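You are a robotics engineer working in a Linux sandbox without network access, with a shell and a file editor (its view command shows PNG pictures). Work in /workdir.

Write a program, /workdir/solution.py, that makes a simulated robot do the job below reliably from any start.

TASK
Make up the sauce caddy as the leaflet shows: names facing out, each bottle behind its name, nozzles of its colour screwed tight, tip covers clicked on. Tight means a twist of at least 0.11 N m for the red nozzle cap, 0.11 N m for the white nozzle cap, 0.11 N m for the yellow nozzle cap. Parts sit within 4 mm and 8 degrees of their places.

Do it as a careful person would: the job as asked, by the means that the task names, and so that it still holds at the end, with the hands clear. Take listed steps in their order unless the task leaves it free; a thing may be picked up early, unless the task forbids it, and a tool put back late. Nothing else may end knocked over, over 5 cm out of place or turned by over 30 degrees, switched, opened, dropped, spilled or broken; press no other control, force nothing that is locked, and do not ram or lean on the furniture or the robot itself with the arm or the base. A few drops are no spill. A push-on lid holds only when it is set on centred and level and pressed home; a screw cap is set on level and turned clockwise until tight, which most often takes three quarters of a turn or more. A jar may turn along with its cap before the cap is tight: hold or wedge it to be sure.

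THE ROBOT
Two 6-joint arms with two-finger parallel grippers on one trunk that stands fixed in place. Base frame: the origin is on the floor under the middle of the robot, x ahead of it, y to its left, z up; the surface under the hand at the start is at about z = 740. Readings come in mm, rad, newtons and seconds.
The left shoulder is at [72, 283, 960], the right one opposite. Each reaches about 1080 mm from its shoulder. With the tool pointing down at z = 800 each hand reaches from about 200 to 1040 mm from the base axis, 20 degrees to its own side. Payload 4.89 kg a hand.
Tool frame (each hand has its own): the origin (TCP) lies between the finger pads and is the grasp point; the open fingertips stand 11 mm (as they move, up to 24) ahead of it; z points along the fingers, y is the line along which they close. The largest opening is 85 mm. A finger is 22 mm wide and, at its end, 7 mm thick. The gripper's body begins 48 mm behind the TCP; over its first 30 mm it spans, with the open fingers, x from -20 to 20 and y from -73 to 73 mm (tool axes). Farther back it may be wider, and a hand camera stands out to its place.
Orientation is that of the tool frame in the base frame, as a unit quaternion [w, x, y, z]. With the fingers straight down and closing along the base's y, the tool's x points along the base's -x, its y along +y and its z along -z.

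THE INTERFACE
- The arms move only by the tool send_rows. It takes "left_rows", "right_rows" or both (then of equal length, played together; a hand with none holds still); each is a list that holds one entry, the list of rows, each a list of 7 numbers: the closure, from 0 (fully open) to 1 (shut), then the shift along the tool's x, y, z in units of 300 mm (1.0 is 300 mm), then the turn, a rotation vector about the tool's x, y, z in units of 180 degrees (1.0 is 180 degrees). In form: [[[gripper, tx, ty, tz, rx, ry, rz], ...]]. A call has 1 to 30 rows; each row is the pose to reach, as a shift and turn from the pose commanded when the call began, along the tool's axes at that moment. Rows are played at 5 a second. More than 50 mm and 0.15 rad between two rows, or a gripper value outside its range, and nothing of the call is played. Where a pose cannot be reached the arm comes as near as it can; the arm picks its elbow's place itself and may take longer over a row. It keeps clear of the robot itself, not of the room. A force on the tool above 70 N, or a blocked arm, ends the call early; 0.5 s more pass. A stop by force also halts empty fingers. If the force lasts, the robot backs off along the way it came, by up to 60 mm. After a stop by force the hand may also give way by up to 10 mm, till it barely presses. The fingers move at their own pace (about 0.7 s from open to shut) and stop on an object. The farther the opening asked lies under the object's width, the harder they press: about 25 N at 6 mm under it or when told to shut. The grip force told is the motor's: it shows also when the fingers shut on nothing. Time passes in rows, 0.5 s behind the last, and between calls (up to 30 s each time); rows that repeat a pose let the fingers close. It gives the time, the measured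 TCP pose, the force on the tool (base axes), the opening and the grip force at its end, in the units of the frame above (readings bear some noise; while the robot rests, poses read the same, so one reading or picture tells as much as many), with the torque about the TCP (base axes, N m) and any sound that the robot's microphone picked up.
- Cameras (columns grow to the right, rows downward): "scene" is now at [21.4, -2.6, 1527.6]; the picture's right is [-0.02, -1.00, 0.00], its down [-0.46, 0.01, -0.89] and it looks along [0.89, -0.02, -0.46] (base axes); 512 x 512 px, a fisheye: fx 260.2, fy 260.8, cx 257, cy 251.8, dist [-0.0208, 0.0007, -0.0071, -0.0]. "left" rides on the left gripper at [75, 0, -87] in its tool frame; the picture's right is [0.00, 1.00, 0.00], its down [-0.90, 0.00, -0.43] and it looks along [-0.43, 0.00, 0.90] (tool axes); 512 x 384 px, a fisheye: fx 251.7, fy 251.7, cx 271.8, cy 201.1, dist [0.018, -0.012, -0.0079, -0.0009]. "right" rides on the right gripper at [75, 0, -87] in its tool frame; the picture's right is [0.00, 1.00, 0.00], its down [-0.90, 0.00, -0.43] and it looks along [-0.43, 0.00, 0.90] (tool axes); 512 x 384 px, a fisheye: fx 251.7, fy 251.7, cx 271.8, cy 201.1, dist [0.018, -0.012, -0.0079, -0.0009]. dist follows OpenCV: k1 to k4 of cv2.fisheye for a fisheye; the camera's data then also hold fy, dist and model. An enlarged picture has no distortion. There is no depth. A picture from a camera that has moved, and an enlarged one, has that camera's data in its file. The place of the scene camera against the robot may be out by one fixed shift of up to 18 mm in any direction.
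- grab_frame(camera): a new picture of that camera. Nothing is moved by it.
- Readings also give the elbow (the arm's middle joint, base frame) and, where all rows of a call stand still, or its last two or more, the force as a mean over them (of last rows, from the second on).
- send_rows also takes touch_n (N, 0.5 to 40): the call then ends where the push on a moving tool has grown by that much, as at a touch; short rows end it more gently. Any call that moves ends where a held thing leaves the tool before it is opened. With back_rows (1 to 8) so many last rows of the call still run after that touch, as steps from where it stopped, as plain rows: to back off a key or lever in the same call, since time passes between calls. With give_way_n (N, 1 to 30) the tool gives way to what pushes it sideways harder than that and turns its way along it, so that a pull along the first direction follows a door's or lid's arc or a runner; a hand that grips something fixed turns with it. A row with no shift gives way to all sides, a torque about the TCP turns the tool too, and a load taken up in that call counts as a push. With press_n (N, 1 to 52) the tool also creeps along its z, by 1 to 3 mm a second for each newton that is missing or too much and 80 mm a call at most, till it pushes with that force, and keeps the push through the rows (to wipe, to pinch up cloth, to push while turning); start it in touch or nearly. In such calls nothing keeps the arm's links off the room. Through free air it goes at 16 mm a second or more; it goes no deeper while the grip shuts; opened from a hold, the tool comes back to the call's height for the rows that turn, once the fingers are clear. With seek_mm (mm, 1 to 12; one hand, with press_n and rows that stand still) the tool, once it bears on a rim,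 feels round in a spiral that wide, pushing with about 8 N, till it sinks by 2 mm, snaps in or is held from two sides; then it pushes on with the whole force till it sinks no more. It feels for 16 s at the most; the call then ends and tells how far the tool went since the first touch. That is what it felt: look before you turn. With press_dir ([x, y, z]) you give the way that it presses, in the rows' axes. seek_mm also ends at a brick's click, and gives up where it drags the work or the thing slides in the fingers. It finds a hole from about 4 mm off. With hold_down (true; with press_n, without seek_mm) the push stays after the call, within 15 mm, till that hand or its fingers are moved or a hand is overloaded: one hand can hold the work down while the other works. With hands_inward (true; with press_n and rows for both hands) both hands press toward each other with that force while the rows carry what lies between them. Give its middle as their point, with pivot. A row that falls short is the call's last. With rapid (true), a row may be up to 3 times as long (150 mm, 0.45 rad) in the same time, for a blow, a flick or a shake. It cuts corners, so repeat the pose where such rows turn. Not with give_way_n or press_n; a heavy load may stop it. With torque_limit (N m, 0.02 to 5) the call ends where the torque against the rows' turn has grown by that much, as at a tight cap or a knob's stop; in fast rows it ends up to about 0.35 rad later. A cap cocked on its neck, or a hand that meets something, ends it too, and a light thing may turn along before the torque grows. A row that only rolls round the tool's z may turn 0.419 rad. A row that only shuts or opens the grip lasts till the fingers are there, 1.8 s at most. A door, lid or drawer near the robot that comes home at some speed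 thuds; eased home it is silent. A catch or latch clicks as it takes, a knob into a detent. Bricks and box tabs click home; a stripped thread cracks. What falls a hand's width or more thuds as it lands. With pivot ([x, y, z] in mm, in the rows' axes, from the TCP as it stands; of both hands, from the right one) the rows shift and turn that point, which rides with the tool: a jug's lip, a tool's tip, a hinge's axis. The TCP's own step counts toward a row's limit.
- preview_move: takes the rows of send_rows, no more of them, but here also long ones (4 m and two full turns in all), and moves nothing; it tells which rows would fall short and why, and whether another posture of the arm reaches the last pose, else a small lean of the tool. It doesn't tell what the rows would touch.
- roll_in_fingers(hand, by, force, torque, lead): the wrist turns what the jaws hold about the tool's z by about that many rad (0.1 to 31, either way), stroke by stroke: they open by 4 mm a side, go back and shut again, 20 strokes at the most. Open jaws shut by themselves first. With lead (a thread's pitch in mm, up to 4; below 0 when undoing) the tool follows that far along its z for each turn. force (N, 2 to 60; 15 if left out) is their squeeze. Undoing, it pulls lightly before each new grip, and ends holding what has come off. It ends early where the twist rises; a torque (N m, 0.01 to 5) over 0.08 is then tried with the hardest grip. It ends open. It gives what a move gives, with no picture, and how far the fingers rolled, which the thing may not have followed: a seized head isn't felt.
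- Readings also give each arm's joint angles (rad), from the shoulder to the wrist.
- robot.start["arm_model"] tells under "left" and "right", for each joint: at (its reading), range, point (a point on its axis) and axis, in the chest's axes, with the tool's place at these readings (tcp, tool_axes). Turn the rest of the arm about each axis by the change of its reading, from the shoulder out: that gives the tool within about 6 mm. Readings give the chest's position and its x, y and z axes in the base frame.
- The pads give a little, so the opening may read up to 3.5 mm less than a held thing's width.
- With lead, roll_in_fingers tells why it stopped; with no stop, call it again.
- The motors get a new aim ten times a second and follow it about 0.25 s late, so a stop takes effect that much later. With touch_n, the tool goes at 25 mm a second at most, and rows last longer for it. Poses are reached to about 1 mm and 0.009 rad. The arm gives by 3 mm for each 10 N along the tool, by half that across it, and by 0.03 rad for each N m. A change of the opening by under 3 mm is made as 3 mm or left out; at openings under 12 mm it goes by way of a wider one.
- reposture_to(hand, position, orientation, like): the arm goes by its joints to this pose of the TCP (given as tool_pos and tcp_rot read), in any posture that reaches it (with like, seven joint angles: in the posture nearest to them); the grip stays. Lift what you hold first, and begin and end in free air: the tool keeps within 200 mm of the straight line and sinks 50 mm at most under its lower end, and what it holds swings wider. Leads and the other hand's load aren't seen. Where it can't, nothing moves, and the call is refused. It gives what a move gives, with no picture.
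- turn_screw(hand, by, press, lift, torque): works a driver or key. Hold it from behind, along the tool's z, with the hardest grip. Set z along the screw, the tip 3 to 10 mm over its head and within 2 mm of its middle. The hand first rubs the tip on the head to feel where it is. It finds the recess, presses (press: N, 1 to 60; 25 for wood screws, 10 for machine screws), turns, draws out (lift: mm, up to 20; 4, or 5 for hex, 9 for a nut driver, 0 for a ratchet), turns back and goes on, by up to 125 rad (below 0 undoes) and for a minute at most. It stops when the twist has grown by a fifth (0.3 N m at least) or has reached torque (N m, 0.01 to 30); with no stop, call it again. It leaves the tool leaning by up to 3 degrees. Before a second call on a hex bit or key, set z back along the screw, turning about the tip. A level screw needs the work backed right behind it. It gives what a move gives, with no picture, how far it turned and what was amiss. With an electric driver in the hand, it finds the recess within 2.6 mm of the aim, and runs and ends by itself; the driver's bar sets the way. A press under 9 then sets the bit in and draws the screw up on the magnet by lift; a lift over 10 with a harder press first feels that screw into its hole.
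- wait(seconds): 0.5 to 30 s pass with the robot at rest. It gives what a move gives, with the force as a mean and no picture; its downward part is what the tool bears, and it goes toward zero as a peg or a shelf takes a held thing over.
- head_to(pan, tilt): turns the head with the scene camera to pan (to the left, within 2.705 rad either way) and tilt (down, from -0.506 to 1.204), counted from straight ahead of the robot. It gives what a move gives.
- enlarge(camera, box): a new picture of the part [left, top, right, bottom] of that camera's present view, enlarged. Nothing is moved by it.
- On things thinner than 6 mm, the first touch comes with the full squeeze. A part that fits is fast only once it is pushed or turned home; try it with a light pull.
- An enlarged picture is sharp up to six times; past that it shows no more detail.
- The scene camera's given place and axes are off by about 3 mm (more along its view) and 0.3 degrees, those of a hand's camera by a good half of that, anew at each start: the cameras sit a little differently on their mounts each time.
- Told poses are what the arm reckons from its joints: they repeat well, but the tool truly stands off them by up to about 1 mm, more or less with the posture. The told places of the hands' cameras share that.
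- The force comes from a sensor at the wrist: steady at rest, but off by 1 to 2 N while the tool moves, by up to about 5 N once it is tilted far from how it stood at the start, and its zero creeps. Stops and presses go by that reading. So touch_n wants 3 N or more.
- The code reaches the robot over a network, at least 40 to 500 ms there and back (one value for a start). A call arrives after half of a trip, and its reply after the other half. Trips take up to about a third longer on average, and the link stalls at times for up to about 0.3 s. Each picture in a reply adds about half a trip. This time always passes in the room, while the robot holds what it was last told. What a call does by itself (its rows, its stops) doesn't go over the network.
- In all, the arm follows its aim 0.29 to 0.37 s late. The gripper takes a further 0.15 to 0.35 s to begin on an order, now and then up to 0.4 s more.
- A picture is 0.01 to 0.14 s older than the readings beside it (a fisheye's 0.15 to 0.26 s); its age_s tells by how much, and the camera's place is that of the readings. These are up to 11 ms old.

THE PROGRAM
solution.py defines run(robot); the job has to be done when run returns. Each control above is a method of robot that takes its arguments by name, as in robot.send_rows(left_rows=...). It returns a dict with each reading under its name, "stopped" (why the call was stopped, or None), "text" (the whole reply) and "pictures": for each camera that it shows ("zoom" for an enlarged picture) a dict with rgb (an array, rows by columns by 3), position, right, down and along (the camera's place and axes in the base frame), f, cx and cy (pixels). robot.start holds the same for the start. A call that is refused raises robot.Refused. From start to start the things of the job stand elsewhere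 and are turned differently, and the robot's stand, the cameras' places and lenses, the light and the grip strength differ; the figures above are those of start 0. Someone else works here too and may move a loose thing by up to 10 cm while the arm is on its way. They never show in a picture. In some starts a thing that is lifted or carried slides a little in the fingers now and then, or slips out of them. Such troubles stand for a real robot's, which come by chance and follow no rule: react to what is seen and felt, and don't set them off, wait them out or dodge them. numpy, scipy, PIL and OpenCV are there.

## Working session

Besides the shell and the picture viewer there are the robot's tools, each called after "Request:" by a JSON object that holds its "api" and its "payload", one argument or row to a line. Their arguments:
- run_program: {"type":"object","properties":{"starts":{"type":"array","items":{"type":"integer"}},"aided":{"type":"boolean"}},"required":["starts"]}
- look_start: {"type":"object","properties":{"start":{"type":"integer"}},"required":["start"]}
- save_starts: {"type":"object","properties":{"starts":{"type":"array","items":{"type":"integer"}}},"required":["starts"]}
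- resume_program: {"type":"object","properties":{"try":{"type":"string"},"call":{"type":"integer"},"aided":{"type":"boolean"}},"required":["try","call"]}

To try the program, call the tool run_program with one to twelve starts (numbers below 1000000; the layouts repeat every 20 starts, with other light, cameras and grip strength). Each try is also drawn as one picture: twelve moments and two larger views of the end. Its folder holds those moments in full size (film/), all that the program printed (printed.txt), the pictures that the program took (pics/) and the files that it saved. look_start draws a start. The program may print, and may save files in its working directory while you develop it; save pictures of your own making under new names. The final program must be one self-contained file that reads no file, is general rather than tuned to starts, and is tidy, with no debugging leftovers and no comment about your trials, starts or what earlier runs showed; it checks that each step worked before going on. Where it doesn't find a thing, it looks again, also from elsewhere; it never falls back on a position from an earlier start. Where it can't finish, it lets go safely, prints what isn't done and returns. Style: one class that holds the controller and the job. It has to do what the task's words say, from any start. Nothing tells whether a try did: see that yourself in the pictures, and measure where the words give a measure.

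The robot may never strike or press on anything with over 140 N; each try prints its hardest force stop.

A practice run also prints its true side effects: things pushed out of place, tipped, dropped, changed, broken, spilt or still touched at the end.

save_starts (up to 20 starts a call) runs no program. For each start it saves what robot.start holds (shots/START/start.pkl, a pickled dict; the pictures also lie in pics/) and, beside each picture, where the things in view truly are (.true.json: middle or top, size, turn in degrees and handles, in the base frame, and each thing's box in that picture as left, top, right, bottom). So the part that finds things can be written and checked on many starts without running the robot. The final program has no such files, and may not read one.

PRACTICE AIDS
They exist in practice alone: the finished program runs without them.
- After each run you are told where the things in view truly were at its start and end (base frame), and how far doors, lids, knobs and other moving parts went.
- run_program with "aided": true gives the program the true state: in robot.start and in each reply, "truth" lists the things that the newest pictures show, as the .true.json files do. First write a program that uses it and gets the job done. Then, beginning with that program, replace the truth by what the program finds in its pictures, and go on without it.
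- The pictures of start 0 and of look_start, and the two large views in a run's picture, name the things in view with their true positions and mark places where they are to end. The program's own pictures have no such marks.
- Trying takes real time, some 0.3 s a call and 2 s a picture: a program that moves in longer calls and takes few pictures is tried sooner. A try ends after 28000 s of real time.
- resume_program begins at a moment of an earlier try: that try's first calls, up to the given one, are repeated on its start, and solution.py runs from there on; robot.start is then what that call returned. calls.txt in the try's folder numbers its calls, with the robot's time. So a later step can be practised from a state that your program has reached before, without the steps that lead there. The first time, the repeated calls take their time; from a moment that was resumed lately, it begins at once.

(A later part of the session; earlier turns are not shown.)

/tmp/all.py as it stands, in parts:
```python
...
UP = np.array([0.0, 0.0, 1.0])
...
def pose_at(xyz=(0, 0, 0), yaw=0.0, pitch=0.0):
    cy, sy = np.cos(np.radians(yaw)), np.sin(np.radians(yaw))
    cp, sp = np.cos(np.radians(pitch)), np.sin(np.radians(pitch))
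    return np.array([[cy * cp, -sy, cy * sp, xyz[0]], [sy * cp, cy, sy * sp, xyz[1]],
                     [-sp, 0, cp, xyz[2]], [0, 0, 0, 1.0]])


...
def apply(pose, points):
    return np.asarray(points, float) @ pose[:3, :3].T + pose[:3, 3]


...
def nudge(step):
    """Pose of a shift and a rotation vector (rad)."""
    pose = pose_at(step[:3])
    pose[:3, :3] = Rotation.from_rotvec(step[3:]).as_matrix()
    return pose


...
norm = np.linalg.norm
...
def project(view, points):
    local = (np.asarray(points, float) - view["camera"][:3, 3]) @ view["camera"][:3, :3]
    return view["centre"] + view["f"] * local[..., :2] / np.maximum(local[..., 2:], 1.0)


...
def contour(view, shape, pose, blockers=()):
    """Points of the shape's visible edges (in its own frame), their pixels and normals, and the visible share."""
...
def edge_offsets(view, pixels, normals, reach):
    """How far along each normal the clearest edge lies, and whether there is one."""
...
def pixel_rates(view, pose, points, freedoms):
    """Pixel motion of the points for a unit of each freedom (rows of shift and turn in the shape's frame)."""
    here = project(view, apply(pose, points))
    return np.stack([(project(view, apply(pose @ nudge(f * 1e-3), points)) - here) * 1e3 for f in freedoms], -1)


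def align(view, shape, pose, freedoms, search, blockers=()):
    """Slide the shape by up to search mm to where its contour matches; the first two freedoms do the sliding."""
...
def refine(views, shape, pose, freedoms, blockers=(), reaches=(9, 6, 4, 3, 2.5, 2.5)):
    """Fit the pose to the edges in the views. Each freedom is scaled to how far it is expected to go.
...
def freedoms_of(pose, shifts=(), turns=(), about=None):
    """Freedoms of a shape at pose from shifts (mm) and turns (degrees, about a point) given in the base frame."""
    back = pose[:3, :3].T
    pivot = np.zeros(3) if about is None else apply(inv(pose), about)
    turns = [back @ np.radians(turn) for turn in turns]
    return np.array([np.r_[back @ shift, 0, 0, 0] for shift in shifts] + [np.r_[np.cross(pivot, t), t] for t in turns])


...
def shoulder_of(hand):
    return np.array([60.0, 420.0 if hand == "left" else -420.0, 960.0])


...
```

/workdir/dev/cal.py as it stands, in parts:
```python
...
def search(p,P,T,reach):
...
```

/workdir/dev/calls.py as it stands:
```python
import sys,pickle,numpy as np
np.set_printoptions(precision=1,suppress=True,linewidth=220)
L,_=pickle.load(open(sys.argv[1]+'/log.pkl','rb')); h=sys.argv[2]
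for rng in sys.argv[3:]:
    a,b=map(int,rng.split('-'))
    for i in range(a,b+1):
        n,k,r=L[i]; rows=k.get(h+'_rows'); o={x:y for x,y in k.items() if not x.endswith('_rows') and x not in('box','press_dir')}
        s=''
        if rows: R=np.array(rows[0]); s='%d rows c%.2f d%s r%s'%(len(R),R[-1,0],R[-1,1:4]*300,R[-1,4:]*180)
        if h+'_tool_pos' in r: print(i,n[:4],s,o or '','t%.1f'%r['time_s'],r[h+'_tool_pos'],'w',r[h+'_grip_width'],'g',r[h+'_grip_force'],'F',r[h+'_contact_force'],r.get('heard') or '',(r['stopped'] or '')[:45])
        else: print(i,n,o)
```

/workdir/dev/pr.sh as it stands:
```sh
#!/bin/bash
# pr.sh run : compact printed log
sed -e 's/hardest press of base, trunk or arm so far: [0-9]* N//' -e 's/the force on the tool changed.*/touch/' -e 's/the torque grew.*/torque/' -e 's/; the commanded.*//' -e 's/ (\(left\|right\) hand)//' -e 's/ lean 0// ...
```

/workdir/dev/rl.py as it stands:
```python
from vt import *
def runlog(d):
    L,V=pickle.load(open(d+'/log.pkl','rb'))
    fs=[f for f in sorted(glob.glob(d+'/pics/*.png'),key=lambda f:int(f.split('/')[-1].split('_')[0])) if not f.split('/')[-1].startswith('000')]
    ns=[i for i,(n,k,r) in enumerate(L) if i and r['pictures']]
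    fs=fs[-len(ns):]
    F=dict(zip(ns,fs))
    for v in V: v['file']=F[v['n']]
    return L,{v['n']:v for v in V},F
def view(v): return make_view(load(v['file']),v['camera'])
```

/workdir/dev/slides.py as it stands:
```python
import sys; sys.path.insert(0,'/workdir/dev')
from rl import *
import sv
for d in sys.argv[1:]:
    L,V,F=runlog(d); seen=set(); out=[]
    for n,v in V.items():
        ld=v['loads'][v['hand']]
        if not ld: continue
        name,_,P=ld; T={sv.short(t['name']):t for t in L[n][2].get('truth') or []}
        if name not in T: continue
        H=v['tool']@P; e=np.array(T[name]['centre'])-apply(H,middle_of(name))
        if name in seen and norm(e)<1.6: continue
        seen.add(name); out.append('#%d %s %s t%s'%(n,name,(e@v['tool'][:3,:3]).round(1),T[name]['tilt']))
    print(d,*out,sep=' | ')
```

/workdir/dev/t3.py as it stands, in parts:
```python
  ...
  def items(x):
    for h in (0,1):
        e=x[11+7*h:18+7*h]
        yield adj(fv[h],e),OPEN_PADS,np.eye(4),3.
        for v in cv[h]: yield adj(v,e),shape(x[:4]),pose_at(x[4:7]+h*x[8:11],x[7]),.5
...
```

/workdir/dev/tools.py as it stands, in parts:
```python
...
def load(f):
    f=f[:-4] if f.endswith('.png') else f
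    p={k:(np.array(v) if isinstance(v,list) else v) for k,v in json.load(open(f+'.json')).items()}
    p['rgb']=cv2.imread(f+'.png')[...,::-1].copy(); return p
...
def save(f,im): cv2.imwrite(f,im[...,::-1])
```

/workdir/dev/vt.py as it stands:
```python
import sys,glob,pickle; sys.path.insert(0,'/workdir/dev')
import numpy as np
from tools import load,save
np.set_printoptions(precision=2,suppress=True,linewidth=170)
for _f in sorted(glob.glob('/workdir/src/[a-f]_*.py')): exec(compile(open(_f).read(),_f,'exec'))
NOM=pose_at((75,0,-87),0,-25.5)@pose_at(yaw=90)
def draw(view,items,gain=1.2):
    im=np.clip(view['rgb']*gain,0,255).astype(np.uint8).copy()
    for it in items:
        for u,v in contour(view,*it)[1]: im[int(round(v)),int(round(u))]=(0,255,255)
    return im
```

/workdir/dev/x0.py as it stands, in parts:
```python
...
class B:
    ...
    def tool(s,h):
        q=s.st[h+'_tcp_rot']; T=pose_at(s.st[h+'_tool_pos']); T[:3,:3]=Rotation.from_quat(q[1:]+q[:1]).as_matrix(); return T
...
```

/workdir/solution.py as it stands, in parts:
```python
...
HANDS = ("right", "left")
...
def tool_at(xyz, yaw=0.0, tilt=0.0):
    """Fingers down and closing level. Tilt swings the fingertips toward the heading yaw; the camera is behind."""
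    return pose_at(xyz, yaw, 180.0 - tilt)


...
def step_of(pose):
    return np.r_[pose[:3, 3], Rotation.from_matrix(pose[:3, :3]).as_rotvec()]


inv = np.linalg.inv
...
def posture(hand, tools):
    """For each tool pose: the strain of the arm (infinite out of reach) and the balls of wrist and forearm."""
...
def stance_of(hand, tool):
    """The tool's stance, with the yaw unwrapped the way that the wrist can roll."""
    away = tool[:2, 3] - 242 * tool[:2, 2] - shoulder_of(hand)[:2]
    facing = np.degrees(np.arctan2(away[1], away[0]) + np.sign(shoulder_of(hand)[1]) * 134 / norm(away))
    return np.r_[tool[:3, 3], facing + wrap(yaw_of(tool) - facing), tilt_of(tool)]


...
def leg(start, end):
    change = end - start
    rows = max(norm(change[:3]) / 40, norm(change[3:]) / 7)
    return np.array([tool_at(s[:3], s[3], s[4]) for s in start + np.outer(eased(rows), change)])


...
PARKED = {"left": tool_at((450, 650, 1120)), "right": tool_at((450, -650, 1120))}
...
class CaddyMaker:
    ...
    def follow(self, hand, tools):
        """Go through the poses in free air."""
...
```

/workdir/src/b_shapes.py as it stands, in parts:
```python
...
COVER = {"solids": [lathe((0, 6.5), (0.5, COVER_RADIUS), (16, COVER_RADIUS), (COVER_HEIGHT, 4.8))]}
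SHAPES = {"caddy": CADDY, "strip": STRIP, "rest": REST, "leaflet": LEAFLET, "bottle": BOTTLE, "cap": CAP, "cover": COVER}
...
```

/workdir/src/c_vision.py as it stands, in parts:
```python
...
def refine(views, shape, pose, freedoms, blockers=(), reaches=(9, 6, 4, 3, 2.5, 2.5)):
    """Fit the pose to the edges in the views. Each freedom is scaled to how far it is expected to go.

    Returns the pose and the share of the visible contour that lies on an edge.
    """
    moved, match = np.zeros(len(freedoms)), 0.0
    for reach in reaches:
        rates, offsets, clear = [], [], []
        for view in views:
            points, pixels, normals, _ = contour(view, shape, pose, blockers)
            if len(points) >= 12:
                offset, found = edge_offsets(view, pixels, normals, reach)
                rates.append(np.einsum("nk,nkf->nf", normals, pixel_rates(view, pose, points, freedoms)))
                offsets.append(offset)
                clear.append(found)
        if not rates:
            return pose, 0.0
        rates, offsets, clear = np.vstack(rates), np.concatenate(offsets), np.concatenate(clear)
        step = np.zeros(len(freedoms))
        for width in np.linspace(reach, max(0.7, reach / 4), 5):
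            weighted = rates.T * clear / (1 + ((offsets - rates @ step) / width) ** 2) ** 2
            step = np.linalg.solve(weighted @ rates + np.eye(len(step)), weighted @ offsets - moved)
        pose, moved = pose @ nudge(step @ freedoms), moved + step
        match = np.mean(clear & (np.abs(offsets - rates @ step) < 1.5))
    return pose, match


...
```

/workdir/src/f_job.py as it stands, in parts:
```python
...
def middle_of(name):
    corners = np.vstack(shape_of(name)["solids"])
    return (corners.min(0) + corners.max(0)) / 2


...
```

```bash
cd /workdir
cat dev/x0.py | head -30; cat mk.sh; cat > /tmp/x.py <<'E'

def run(robot):
    import pickle
    s=CaddyMaker(robot)
    for hand in HANDS: s.follow(hand, leg(stance_of(hand, s.tool(hand)), stance_of(hand, PARKED[hand])))
    rng=np.random.default_rng(0); out=[]
    s.follow('right', leg(stance_of('right', s.tool('right')), np.array([650,-100,1000,0,0.])))
    a=stance_of('right',s.tool('right')); back=inv(s.tool('right'))
    while len(out)<260:
        b=np.array([rng.uniform(400,950),rng.uniform(-500,300),rng.uniform(800,1100),rng.uniform(-170,170),rng.choice([-1,1,1])*rng.uniform(30,90)])
        T=tool_at(b[:3],b[3],b[4]); b=stance_of('right',T)
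        st=a+np.outer(np.arange(1,25)/24,b-a); tools=np.array([tool_at(x[:3],x[3],x[4]) for x in st])
        if np.isinf(posture('right',tools)[0]).any(): continue
        steps=[step_of(back@t) for t in tools]
        try: r=robot.preview_move(right_rows=[[[0.3,*(x[:3]/300).tolist(),*(x[3:]/np.pi).tolist()] for x in steps]])
        except robot.Refused as e: r={'text':'REFUSED '+str(e)}
        out.append((st,{k:v for k,v in r.items() if k!='pictures'}))
    pickle.dump(out,open('prev.pkl','wb')); print(out[0][1])
E
cat src/[a-g]_*.py | grep -v '#D$' > solution.py; cat /tmp/x.py >> solution.py
```

```text
# ---- experiment scaffold
X,Y=np.eye(3)[:2]
class B:
    def __init__(s,robot,cal=None):
        s.r=robot; s.st=robot.start; s.g={h:0. for h in HANDS}; s.T={}; s.upd(robot.start)
        s.nom=pose_at((75,0,-87),0,-25.5)@pose_at(yaw=90)
        s.mount=cal or {}
        s.lens=dict(f=251.7,cx=271.8,cy=201.1)
    def upd(s,r):
        if 'left_tool_pos' in r: s.st=r
        for t in r.get('truth',[]) or []: s.T[t['name']]=t
        return r
    def tool(s,h):
        q=s.st[h+'_tcp_rot']; T=pose_at(s.st[h+'_tool_pos']); T[:3,:3]=Rotation.from_quat(q[1:]+q[:1]).as_matrix(); return T
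    def rows(s,h,steps,**k):
        rows=[[float(s.g[h]),*(x[:3]/300).tolist(),*(x[3:]/np.pi).tolist()] for x in steps]
        r=s.upd(s.r.send_rows(**{h+'_rows':[rows]},**k)); return r
    def go(s,h,T,step=40,hold=1,fine=0,**k):
        for i in range(1+fine):
            d=step_of(inv(s.tool(h))@T)
            if i and norm(d[:3])<.2 and norm(d[3:])<.002: break
            n=int(max(1,np.ceil(norm(d[:3])/step),np.ceil(norm(d[3:])/.14)))
            r=s.rows(h,[d*min(j,n)/n for j in range(1,n+1+hold)],**k)
        return r
    def by(s,h,d,**k): return s.go(h,shifted(s.tool(h),d),**k)
    def grip(s,h,w):
        s.g[h]=1-w/85; return s.rows(h,[np.zeros(6)]*2)
    def cal(s,h):
        p=s.r.enlarge(camera=h,box=[152,143,392,383])['pictures']['zoom']; s.mount[h],q=calibrate(p,s.nom); print('cal',h,q,s.mount[h].round(5).tolist())
    def look(s,h,P,rad):
#!/bin/bash
# mk.sh exp : experiment build
cat src/a_*.py src/b_*.py src/c_*.py dev/x0.py dev/$1.py dev/logwrap.py > solution.py
```

Request:
{"api": "run_program", "payload": {
  "starts": [3],
  "aided": true
}}

```text
start 3: the program ran to its end; ended at 32 s after 264 calls; force stops 0; side effects: none; picture: runs/014_start3/film.png
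truly, at the start (base frame, mm): sauce caddy middle [626.0, -2.0, 764.0], turned -94.0 degrees; name strip middle [711.0, -317.0, 775.0], turned -89.0 degrees; red sauce bottle middle [606.0, 443.0, 811.0], turned 31.0 degrees; white sauce bottle middle [477.0, 114.0, 811.0], turned 0.0 degrees; yellow sauce bottle middle [744.0, 308.0, 811.0], turned -96.0 degrees; red nozzle cap middle [439.0, -397.0, 763.0], turned -45.0 degrees; red tip cover middle [522.0, -376.0, 747.0], turned -63.0 degrees; white nozzle cap middle [437.0, -7.0, 763.0], turned 31.0 degrees; white tip cover middle [572.0, -194.0, 747.0], turned -54.0 degrees; yellow nozzle cap middle [783.0, -191.0, 763.0], turned 135.0 degrees; yellow tip cover middle [651.0, -276.0, 747.0], turned -96.0 degrees; drying rest middle [711.0, -317.0, 753.0], turned -89.0 degrees; leaflet middle [985.0, -181.0, 873.0], turned -90.0 degrees
truly, at the end (base frame, mm): sauce caddy middle [626.0, -2.0, 764.0], turned -94.0 degrees; name strip middle [711.0, -317.0, 775.0], turned -89.0 degrees; red sauce bottle middle [606.0, 443.0, 811.0], turned 31.0 degrees; white sauce bottle middle [477.0, 114.0, 811.0], turned 0.0 degrees; yellow sauce bottle middle [744.0, 308.0, 811.0], turned -96.0 degrees; red nozzle cap middle [439.0, -397.0, 763.0], turned -45.0 degrees; red tip cover middle [522.0, -376.0, 747.0], turned -63.0 degrees; white nozzle cap middle [437.0, -7.0, 763.0], turned 31.0 degrees; white tip cover middle [572.0, -194.0, 747.0], turned -54.0 degrees; yellow nozzle cap middle [783.0, -191.0, 763.0], turned 135.0 degrees; yellow tip cover middle [651.0, -276.0, 747.0], turned -96.0 degrees; drying rest middle [711.0, -317.0, 753.0], turned -89.0 degrees; leaflet middle [985.0, -181.0, 873.0], turned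 -90.0 degrees
{'stopped': None, 'text': 'every row is in reach', 'every row is in reach': '', 'truth': [{'name': 'sauce caddy', 'centre': [626.0, -2.0, 764.0], 'size': [230.0, 90.0, 49.0], 'yaw': -94.0, 'tilt': 0, 'foot_top_z': [740.0, 789.0]}, {'name': 'name strip', 'centre': [711.0, -317.0, 775.0], 'size': [208.0, 4.0, 55.0], 'yaw': -89.0, 'tilt': 0, 'foot_top_z': [748.0, 803.0]}, {'name': 'red sauce bottle', 'centre': [606.0, 443.0, 811.0], 'size': [50.0, 50.0, 142.0], 'yaw': 31.0, 'tilt': 0, 'foot_top_z': [740.0, 882.0]}, {'name': 'white sauce bottle', 'centre': [477.0, 114.0, 811.0], 'size': [50.0, 50.0, 142.0], 'yaw': 0.0, 'tilt': 0, 'foot_top_z': [740.0, 882.0]}, {'name': 'yellow sauce bottle', 'centre': [744.0, 308.0, 811.0], 'size': [50.0, 50.0, 142.0], 'yaw': -96.0, 'tilt': 0, 'foot_top_z': [740.0, 882.0]}, {'name': 'red nozzle cap', 'centre': [439.0, -397.0, 763.0], 'size': [42.0, 42.0, 47.0], 'yaw': -45.0, 'tilt': 0, 'foot_top_z': [740.0, 787.0]}, {'name': 'red tip cover', 'centre': [522.0, -376.0, 747.0], 'size': [14.0, 14.0, 19.0], 'yaw': -63.0, 'tilt': 90, 'foot_top_z': [740.0, 754.0]}, {'name': 'white nozzle cap', 'centre': [437.0, -7.0, 763.0], 'size': [42.0, 42.0, 47.0], 'yaw': 31.0, 'tilt': 0, 'foot_top_z': [740.0, 787.0]}, {'name': 'white tip cover', 'centre': [572.0, -194.0, 747.0], 'size': [14.0, 14.0, 19.0], 'yaw': -54.0, 'tilt': 90, 'foot_top_z': [740.0, 754.0]}, {'name': 'yellow nozzle cap', 'centre': [783.0, -191.0, 763.0], 'size': [42.0, 42.0, 47.0], 'yaw': 135.0, 'tilt': 0, 'foot_top_z': [740.0, 787.0]}, {'name': 'yellow tip cover', 'centre': [651.0, -276.0, 747.0], 'size': [14.0, 14.0, 19.0], 'yaw': -96.0, 'tilt': 90, 'foot_top_z': [740.0, 754.0]}, {'name': 'drying rest', 'centre': [711.0, -317.0, 753.0], 'size': [130.0, 50.0, 26.0], 'yaw':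 -89.0, 'tilt': 0, 'foot_top_z': [740.0, 766.0]}, {'name': 'leaflet', 'centre': [985.0, -181.0, 873.0], 'size': [420.0, 193.0, 265.0], 'yaw': -90.0, 'tilt': 0, 'foot_top_z': [740.0, 1005.0]}]}
```

```bash
cd /workdir && python - <<'E'
import pickle,re,collections
O=pickle.load(open('runs/014_start3/prev.pkl','rb'))
c=collections.Counter(re.sub(r'[\d.]+','N',r['text'])[:110] for _,r in O)
for k,v in c.most_common(8): print(v,k)
for st,r in [o for o in O if 'every' not in o[1]['text']][:3]: print(st[-1].round(),r['text'])
E
```

```text
251 every row is in reach
2 right hand would fall short: row N, N, N (row N: the arm would meet the robot's body; short by N mm and N rad;
2 right hand would fall short: row N, N, N, N, N (row N: the arm would meet the robot's body; short by N mm and 
2 right hand would fall short: row N, N (row N: joint N at its end (N is at the shoulder); short by N mm and N r
1 right hand would fall short: row N, N (row N: the arm would meet the robot's body; short by N mm and N rad; no
1 right hand would fall short: row N (row N: the arm would meet the robot's body; short by N mm and N rad; no cl
1 right hand would fall short: row N, N, N, N (row N: the arm would meet the robot's body; short by N mm and N r
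[642. 264. 950. -25.  67.] right hand would fall short: row 22, 23, 24 (row 22: the arm would meet the robot's body; short by 14.0 mm and 0.052 rad; no clear posture reaches the last pose from here; it does with the tool turned by [0.14, 0.14, 0.175] rad about the base axes)
[ 416. -228.  800.   -6.   66.] right hand would fall short: row 22, 23, 24 (row 22: the arm would meet the robot's body; short by 5.0 mm and 0.017 rad; another posture of the arm reaches the last pose)
[552.  65. 964. -20.  69.] right hand would fall short: row 23, 24 (row 23: the arm would meet the robot's body; short by 5.0 mm and 0.035 rad; no clear posture reaches the last pose from here; it does with the tool turned by [0.087, 0.244, 0.0] rad about the base axes)
```

```bash
cd /workdir && cat > /tmp/t.py <<'E'
import sys; sys.path.insert(0,'/workdir/dev')
from vt import *
import re
O=pickle.load(open('runs/014_start3/prev.pkl','rb'))
def feats(hand,tools):
    shoulder, along, closing = shoulder_of(hand), tools[:, :3, 2], tools[:, :3, 1]
    side = np.sign(shoulder[1]); wrist = tools[:, :3, 3] - 242 * along; away = wrist - shoulder
    swing = np.arctan2(away[:, 1], away[:, 0]) + side * np.arcsin(134 / np.maximum(norm(away[:, :2], axis=1), 135))
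    outward = np.c_[np.cos(swing), np.sin(swing), 0 * swing]; lateral = np.cross(UP, outward)
    link = np.cross(along, lateral); link /= norm(link,axis=1)[:, None]
    roll = np.degrees(np.arctan2((closing * link).sum(1), (closing * np.cross(link, along)).sum(1)))
    knuckle = wrist - 100 * link; fore = knuckle + 134 * side * lateral
    span = norm(fore - shoulder, axis=1)
    rise = np.arcsin((fore - shoulder)[:, 2] / span) + np.arccos(np.clip((span ** 2 + 26800) / (850 * span), -1, 1))
    elbow = shoulder + 425 * (outward * np.cos(rise)[:, None] + UP * np.sin(rise)[:, None])
    fd=(fore-elbow)/norm(fore-elbow,axis=1)[:,None]
    w2=np.degrees(np.arccos(-side*(along*lateral).sum(1)))
    w1=np.degrees(np.arctan2((np.cross(link,fd)*lateral).sum(1),(link*fd).sum(1)))
    cam=np.einsum('nij,j->ni',tools[:,:3,:3],[75,0,-103.])+tools[:,:3,3]
    def seg(p,a,b): t=np.clip(((p-a)*(b-a)).sum(1)/((b-a)**2).sum(1),0,1); return norm(p-a-t[:,None]*(b-a),axis=1)
    body=np.min([seg(tools[:,:3,3]-z*along,fore,elbow) for z in (60,100,140,180)],0)
    return np.c_[180-w2,w1,roll,span,np.degrees(swing),wrist,seg(cam,fore,elbow),body,seg(wrist,fore,elbow)]
np.set_printoptions(precision=0)
print('w2 w1 roll span swing wrist camgap bodygap wristgap')
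ok=[]
for st,r in O:
    T=np.array([tool_at(x[:3],x[3],x[4]) for x in st]); f=feats('right',T)
    m=re.search(r'\(row (\d+): (.{22})',r['text'])
    if m: k=int(m[1])-1; print(f[k],m[2],st[k])
    else: k=24
    ok.append(f[:k])
ok=np.vstack(ok)
print(feats('right',tool_at((566.5,211.1,945),-42,75)[None]),feats('left',tool_at((576,-246,973),18,65)[None]))
print('ok min',ok.min(0),'\nok max',ok.max(0)); print(ok[np.argsort(-ok[:,0])[:14]])
E
python /tmp/t.py; dev/pr.sh 013_start6 | grep plans | head -1
```

```text
w2 w1 roll span swing wrist camgap bodygap wristgap
[  31.   45.   63.  734.   53.  447.  318. 1069.  153.  122.  167.] the arm would meet the [643. 233. 954. -23.  62.]
[  64.  171.   16.  218.   25.  225. -197.  934.  164.  128.  135.] the arm would meet the [ 435. -218.  817.   -5.   61.]
[  31.   87.   47.  531.   50.  347.  132. 1062.  135.  122.  167.] the arm would meet the [556.  58. 965. -20.  66.]
[  30.   40. -101.  625.   33.  582.   80. 1104.  116.  121.  167.] the arm would meet the [713. -85. 984. 128. -60.]
[  28.   38.  -98.  716.    5.  860. -215.  972.  113.  119.  167.] the arm would meet the [ 893. -426.  860.   99.  -62.]
[  31.   39. -103.  670.   18.  738.  -52. 1084.  119.  122.  167.] the arm would meet the [ 827. -242.  964.  115.  -60.]
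[ 109.  131.  159.  210.  -33.  372. -465.  995.  292.  191.  154.] joint 6 at its end (1  [ 536. -480.  818. -185.  -43.]
[  56.   94. -151.  604.   48.  414.  168.  987.  192.  150.  167.] joint 6 at its end (1  [610. 181. 847. 184. -55.]
[  70. -180.    8.  235.   21.  232. -209.  927.  166.  127.  134.] the arm would meet the [ 457. -208.  839.    0.   68.]
[[  18.  -20.  124.  767.   58.  393.  368. 1008.  176.  109.  167.]] [[  29.   55.  -59.  699.  -58.  367. -314. 1075.  144.  120.  167.]]
ok min [  28.  -77. -167.  213.  -62.  232. -707.  840.   65.  119.  135.] 
ok max [ 154.  171.  166.  804.   64.  919.  416. 1302.  319.  216.  167.]
[[ 154.  148.  -36.  335.  -39.  426. -546.  892.  262.  204.  144.]
 [ 153.  115.  -32.  401.   20.  443. -137. 1077.  262.  215.  162.]
 [ 153.   84.  -84.  260.    4.  411. -264.  967.  274.  216.  167.]
 [ 152.   58.  120.  590.    5.  708. -233. 1151.  318.  216.  167.]
 [ 152.   -2. -123.  640.  -17.  780. -496. 1051.  293.  216.  167.]
 [ 152.   84.  -59.  392.  -11.  551. -375. 1077.  264.  216.  167.]
 [ 152.   -9. -125.  692.   10.  787. -150. 1042.  294.  216.  167.]
 [ 152.  -17. -134.  674.  -17.  802. -509. 1037.  299.  215.  167.]
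 [ 152.   45.  109.  601.    5.  720. -233. 1159.  316.  215.  167.]
 [ 151.    6. -113.  659.   10.  765. -159. 1056.  287.  215.  167.]
 [ 151.  -25. -136.  729.   11.  810. -137. 1028.  300.  215.  167.]
 [ 151.   50. -102.  218.  -29.  387. -449. 1027.  281.  215.  167.]
 [ 151.   12. -111.  610.  -16.  759. -482. 1064.  286.  215.  167.]
 [ 151.   11. -124.  426.    6.  528. -240. 1064.  293.  215.  167.]]
#145 plans {'right': (inf, False), 'left': ((1.8043086662889287), (array([708.43, 180.63, 842.2 , -12.  ,  75.  ]), 33))}
```

```bash
cd /workdir && cat > /tmp/t.py <<'E'
import sys; sys.path.insert(0,'/workdir/dev')
from rl import *
ims=[]
for d,n,name in (('013_start1',437,'white cover'),('013_start1',412,'red cover'),('013_start8',468,'yellow cover')):
    L,V,F=runlog('runs/'+d); v=V[n]; w=view(v); p=v['poses'][name]
    fr=freedoms_of(p,[1.5*X,1.5*Y,.3*UP],[4.5*UP],apply(p,(0,0,9.5)))
    p,_=align(w,COVER,p,fr,6); p,m=refine([w],COVER,p,fr)
    pts,px,nr,_=contour(w,COVER,p); off,ok=edge_offsets(w,px,nr,4); print(name,m,off.mean(),off.std(),w['f']/norm(p[:3,3]-w['camera'][:3,3]))
    ims.append(cv2.resize(draw(w,[(COVER,p)])[136:376,136:376],None,fx=2,fy=2,interpolation=cv2.INTER_NEAREST))
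save('v/m.png',np.hstack(ims))
E
python /tmp/t.py
```

```text
white cover 0.564625850340136 -3245.1141740407943 39053.73545478679 8.357428589366268
red cover 0.9932432432432432 0.23624246822342881 0.4933720255156188 8.391142958455548
yellow cover 0.9864864864864865 0.28148662258329726 0.7498206746207148 8.448132906947388
```

View /workdir/v/m.png

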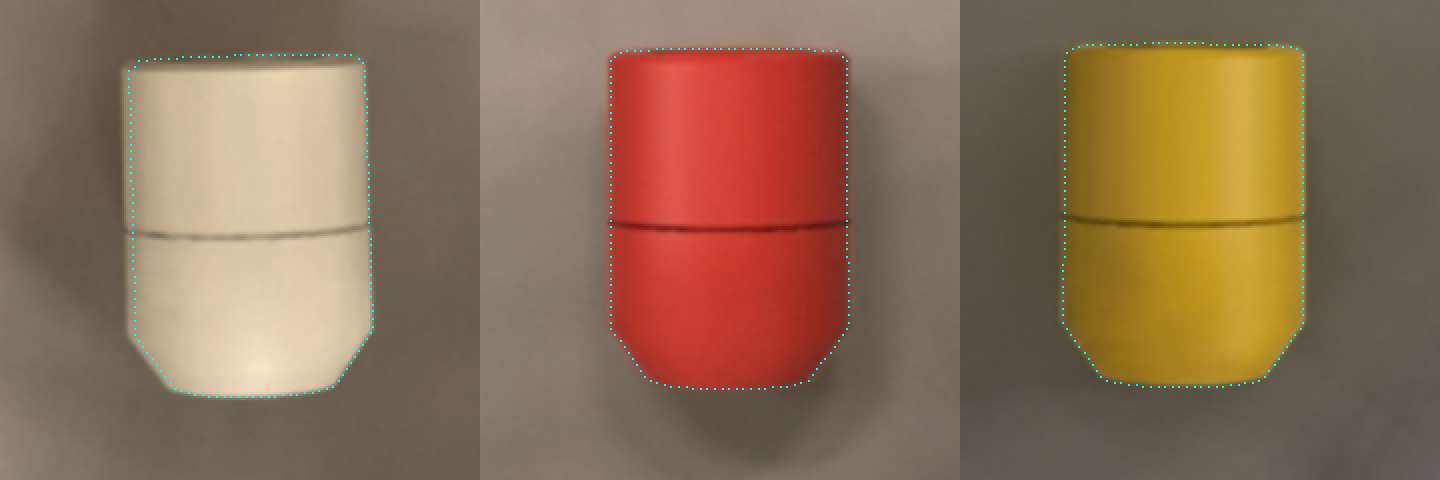

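```bash
cd /workdir && cat > /tmp/t.py <<'E'
import sys; sys.path.insert(0,'/workdir/dev')
from rl import *
import re
for d in ('011_start3','013_start0','013_start1','013_start6','013_start8'):
    L,V,F=runlog('runs/'+d)
    for m in re.finditer(r'#(\d+) (inspect|pick) (\w+ (?:cover|cap)) \[(.*?)\] yaw (\S+) lean (\d+)',open('runs/'+d+'/printed.txt').read()):
        n,name=int(m[1]),m[3]; 
        if m[2]=='inspect' and d!='013_start0': continue
        w=view(V[n]); S=SHAPES[name.split()[1]]; mid=middle_of(name)
        p=pose_at(np.array(m[4].split(),float),float(m[5]),int(m[6]))@pose_at(-mid)
        fr=freedoms_of(p,[1.5*X,1.5*Y,.01*UP],[3*UP] if int(m[6]) else [],apply(p,mid)); a=np.ones(2)
        for it in range(6):
            sh={'solids':[s*(a[0],a[0],a[1]) for s in S['solids']]}
            p,q=refine([w],sh,p,fr,reaches=(6,4))
            pts,px,nr,_=contour(w,sh,p); off,ok=edge_offsets(w,px,nr,6)
            J=np.c_[np.einsum('nk,nkf->nf',nr,pixel_rates(w,p,pts,fr)),np.stack([((project(w,apply(p,pts*k))-px)*nr).sum(1)/.001 for k in ((1.001,1.001,1),(1,1,1.001))],1)]
            ok&=np.abs(off)<5; W=1/(1+(off[ok]/(3 if it<3 else 1))**2)
            if ok.sum()<10: break
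            x=np.linalg.lstsq(J[ok]*W[:,None],off[ok]*W,rcond=1e-6)[0]; a*=1+x[-2:]; p=p@nudge(x[:-2]@fr)
        c=np.vstack(S['solids']).max(0); print(d[4:],name,m[6],'r %.2f h %.2f m %.2f'%(c[0]*a[0],c[2]*a[1],q),end=' | ')
    print()
E
python /tmp/t.py
```

```text
start3 red cap 0 r 20.78 h 46.88 m 0.98 | start3 white cap 0 r 20.79 h 46.91 m 0.98 | start3 yellow cap 0 r 20.77 h 47.00 m 1.00 | start3 red cover 90 r 7.08 h 18.89 m 1.00 | start3 white cover 90 r 7.21 h 19.01 m 0.93 | start3 yellow cover 90 r 7.08 h 18.93 m 1.00 | 
start0 white cover 0 r 7.26 h 18.92 m 0.90 | start0 red cap 0 r 20.86 h 43.18 m 0.95 | start0 yellow cover 90 r 7.02 h 19.29 m 1.00 | start0 white cap 0 r 20.98 h 44.37 m 0.97 | start0 red cover 90 r 6.93 h 18.99 m 1.00 | start0 yellow cap 0 r 20.92 h 44.62 m 0.98 | 
start1 red cap 0 r 20.76 h 47.31 m 0.98 | start1 white cap 0 r 20.79 h 47.18 m 0.95 | start1 white cap 0 r 20.79 h 47.09 m 0.99 | start1 yellow cap 0 r 20.76 h 47.21 m 0.98 | start1 red cover 90 r 7.08 h 18.92 m 0.99 | start1 red cover 90 r 7.07 h 18.95 m 0.99 | start1 white cover 90 r 7.24 h 18.57 m 0.91 | 
start6 red cap 0 r 20.75 h 47.06 m 0.98 | 
start8 red cap 0 r 20.76 h 47.27 m 0.97 | start8 white cap 0 r 20.77 h 47.23 m 0.97 | start8 yellow cap 0 r 20.75 h 47.17 m 0.98 | start8 red cover 90 r 7.05 h 18.90 m 0.99 | start8 white cover 0 r 6.96 h 19.16 m 0.65 | start8 yellow cover 90 r 7.00 h 19.00 m 0.00 | start8 yellow cover 90 r 7.11 h 18.87 m 1.00 | 
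```

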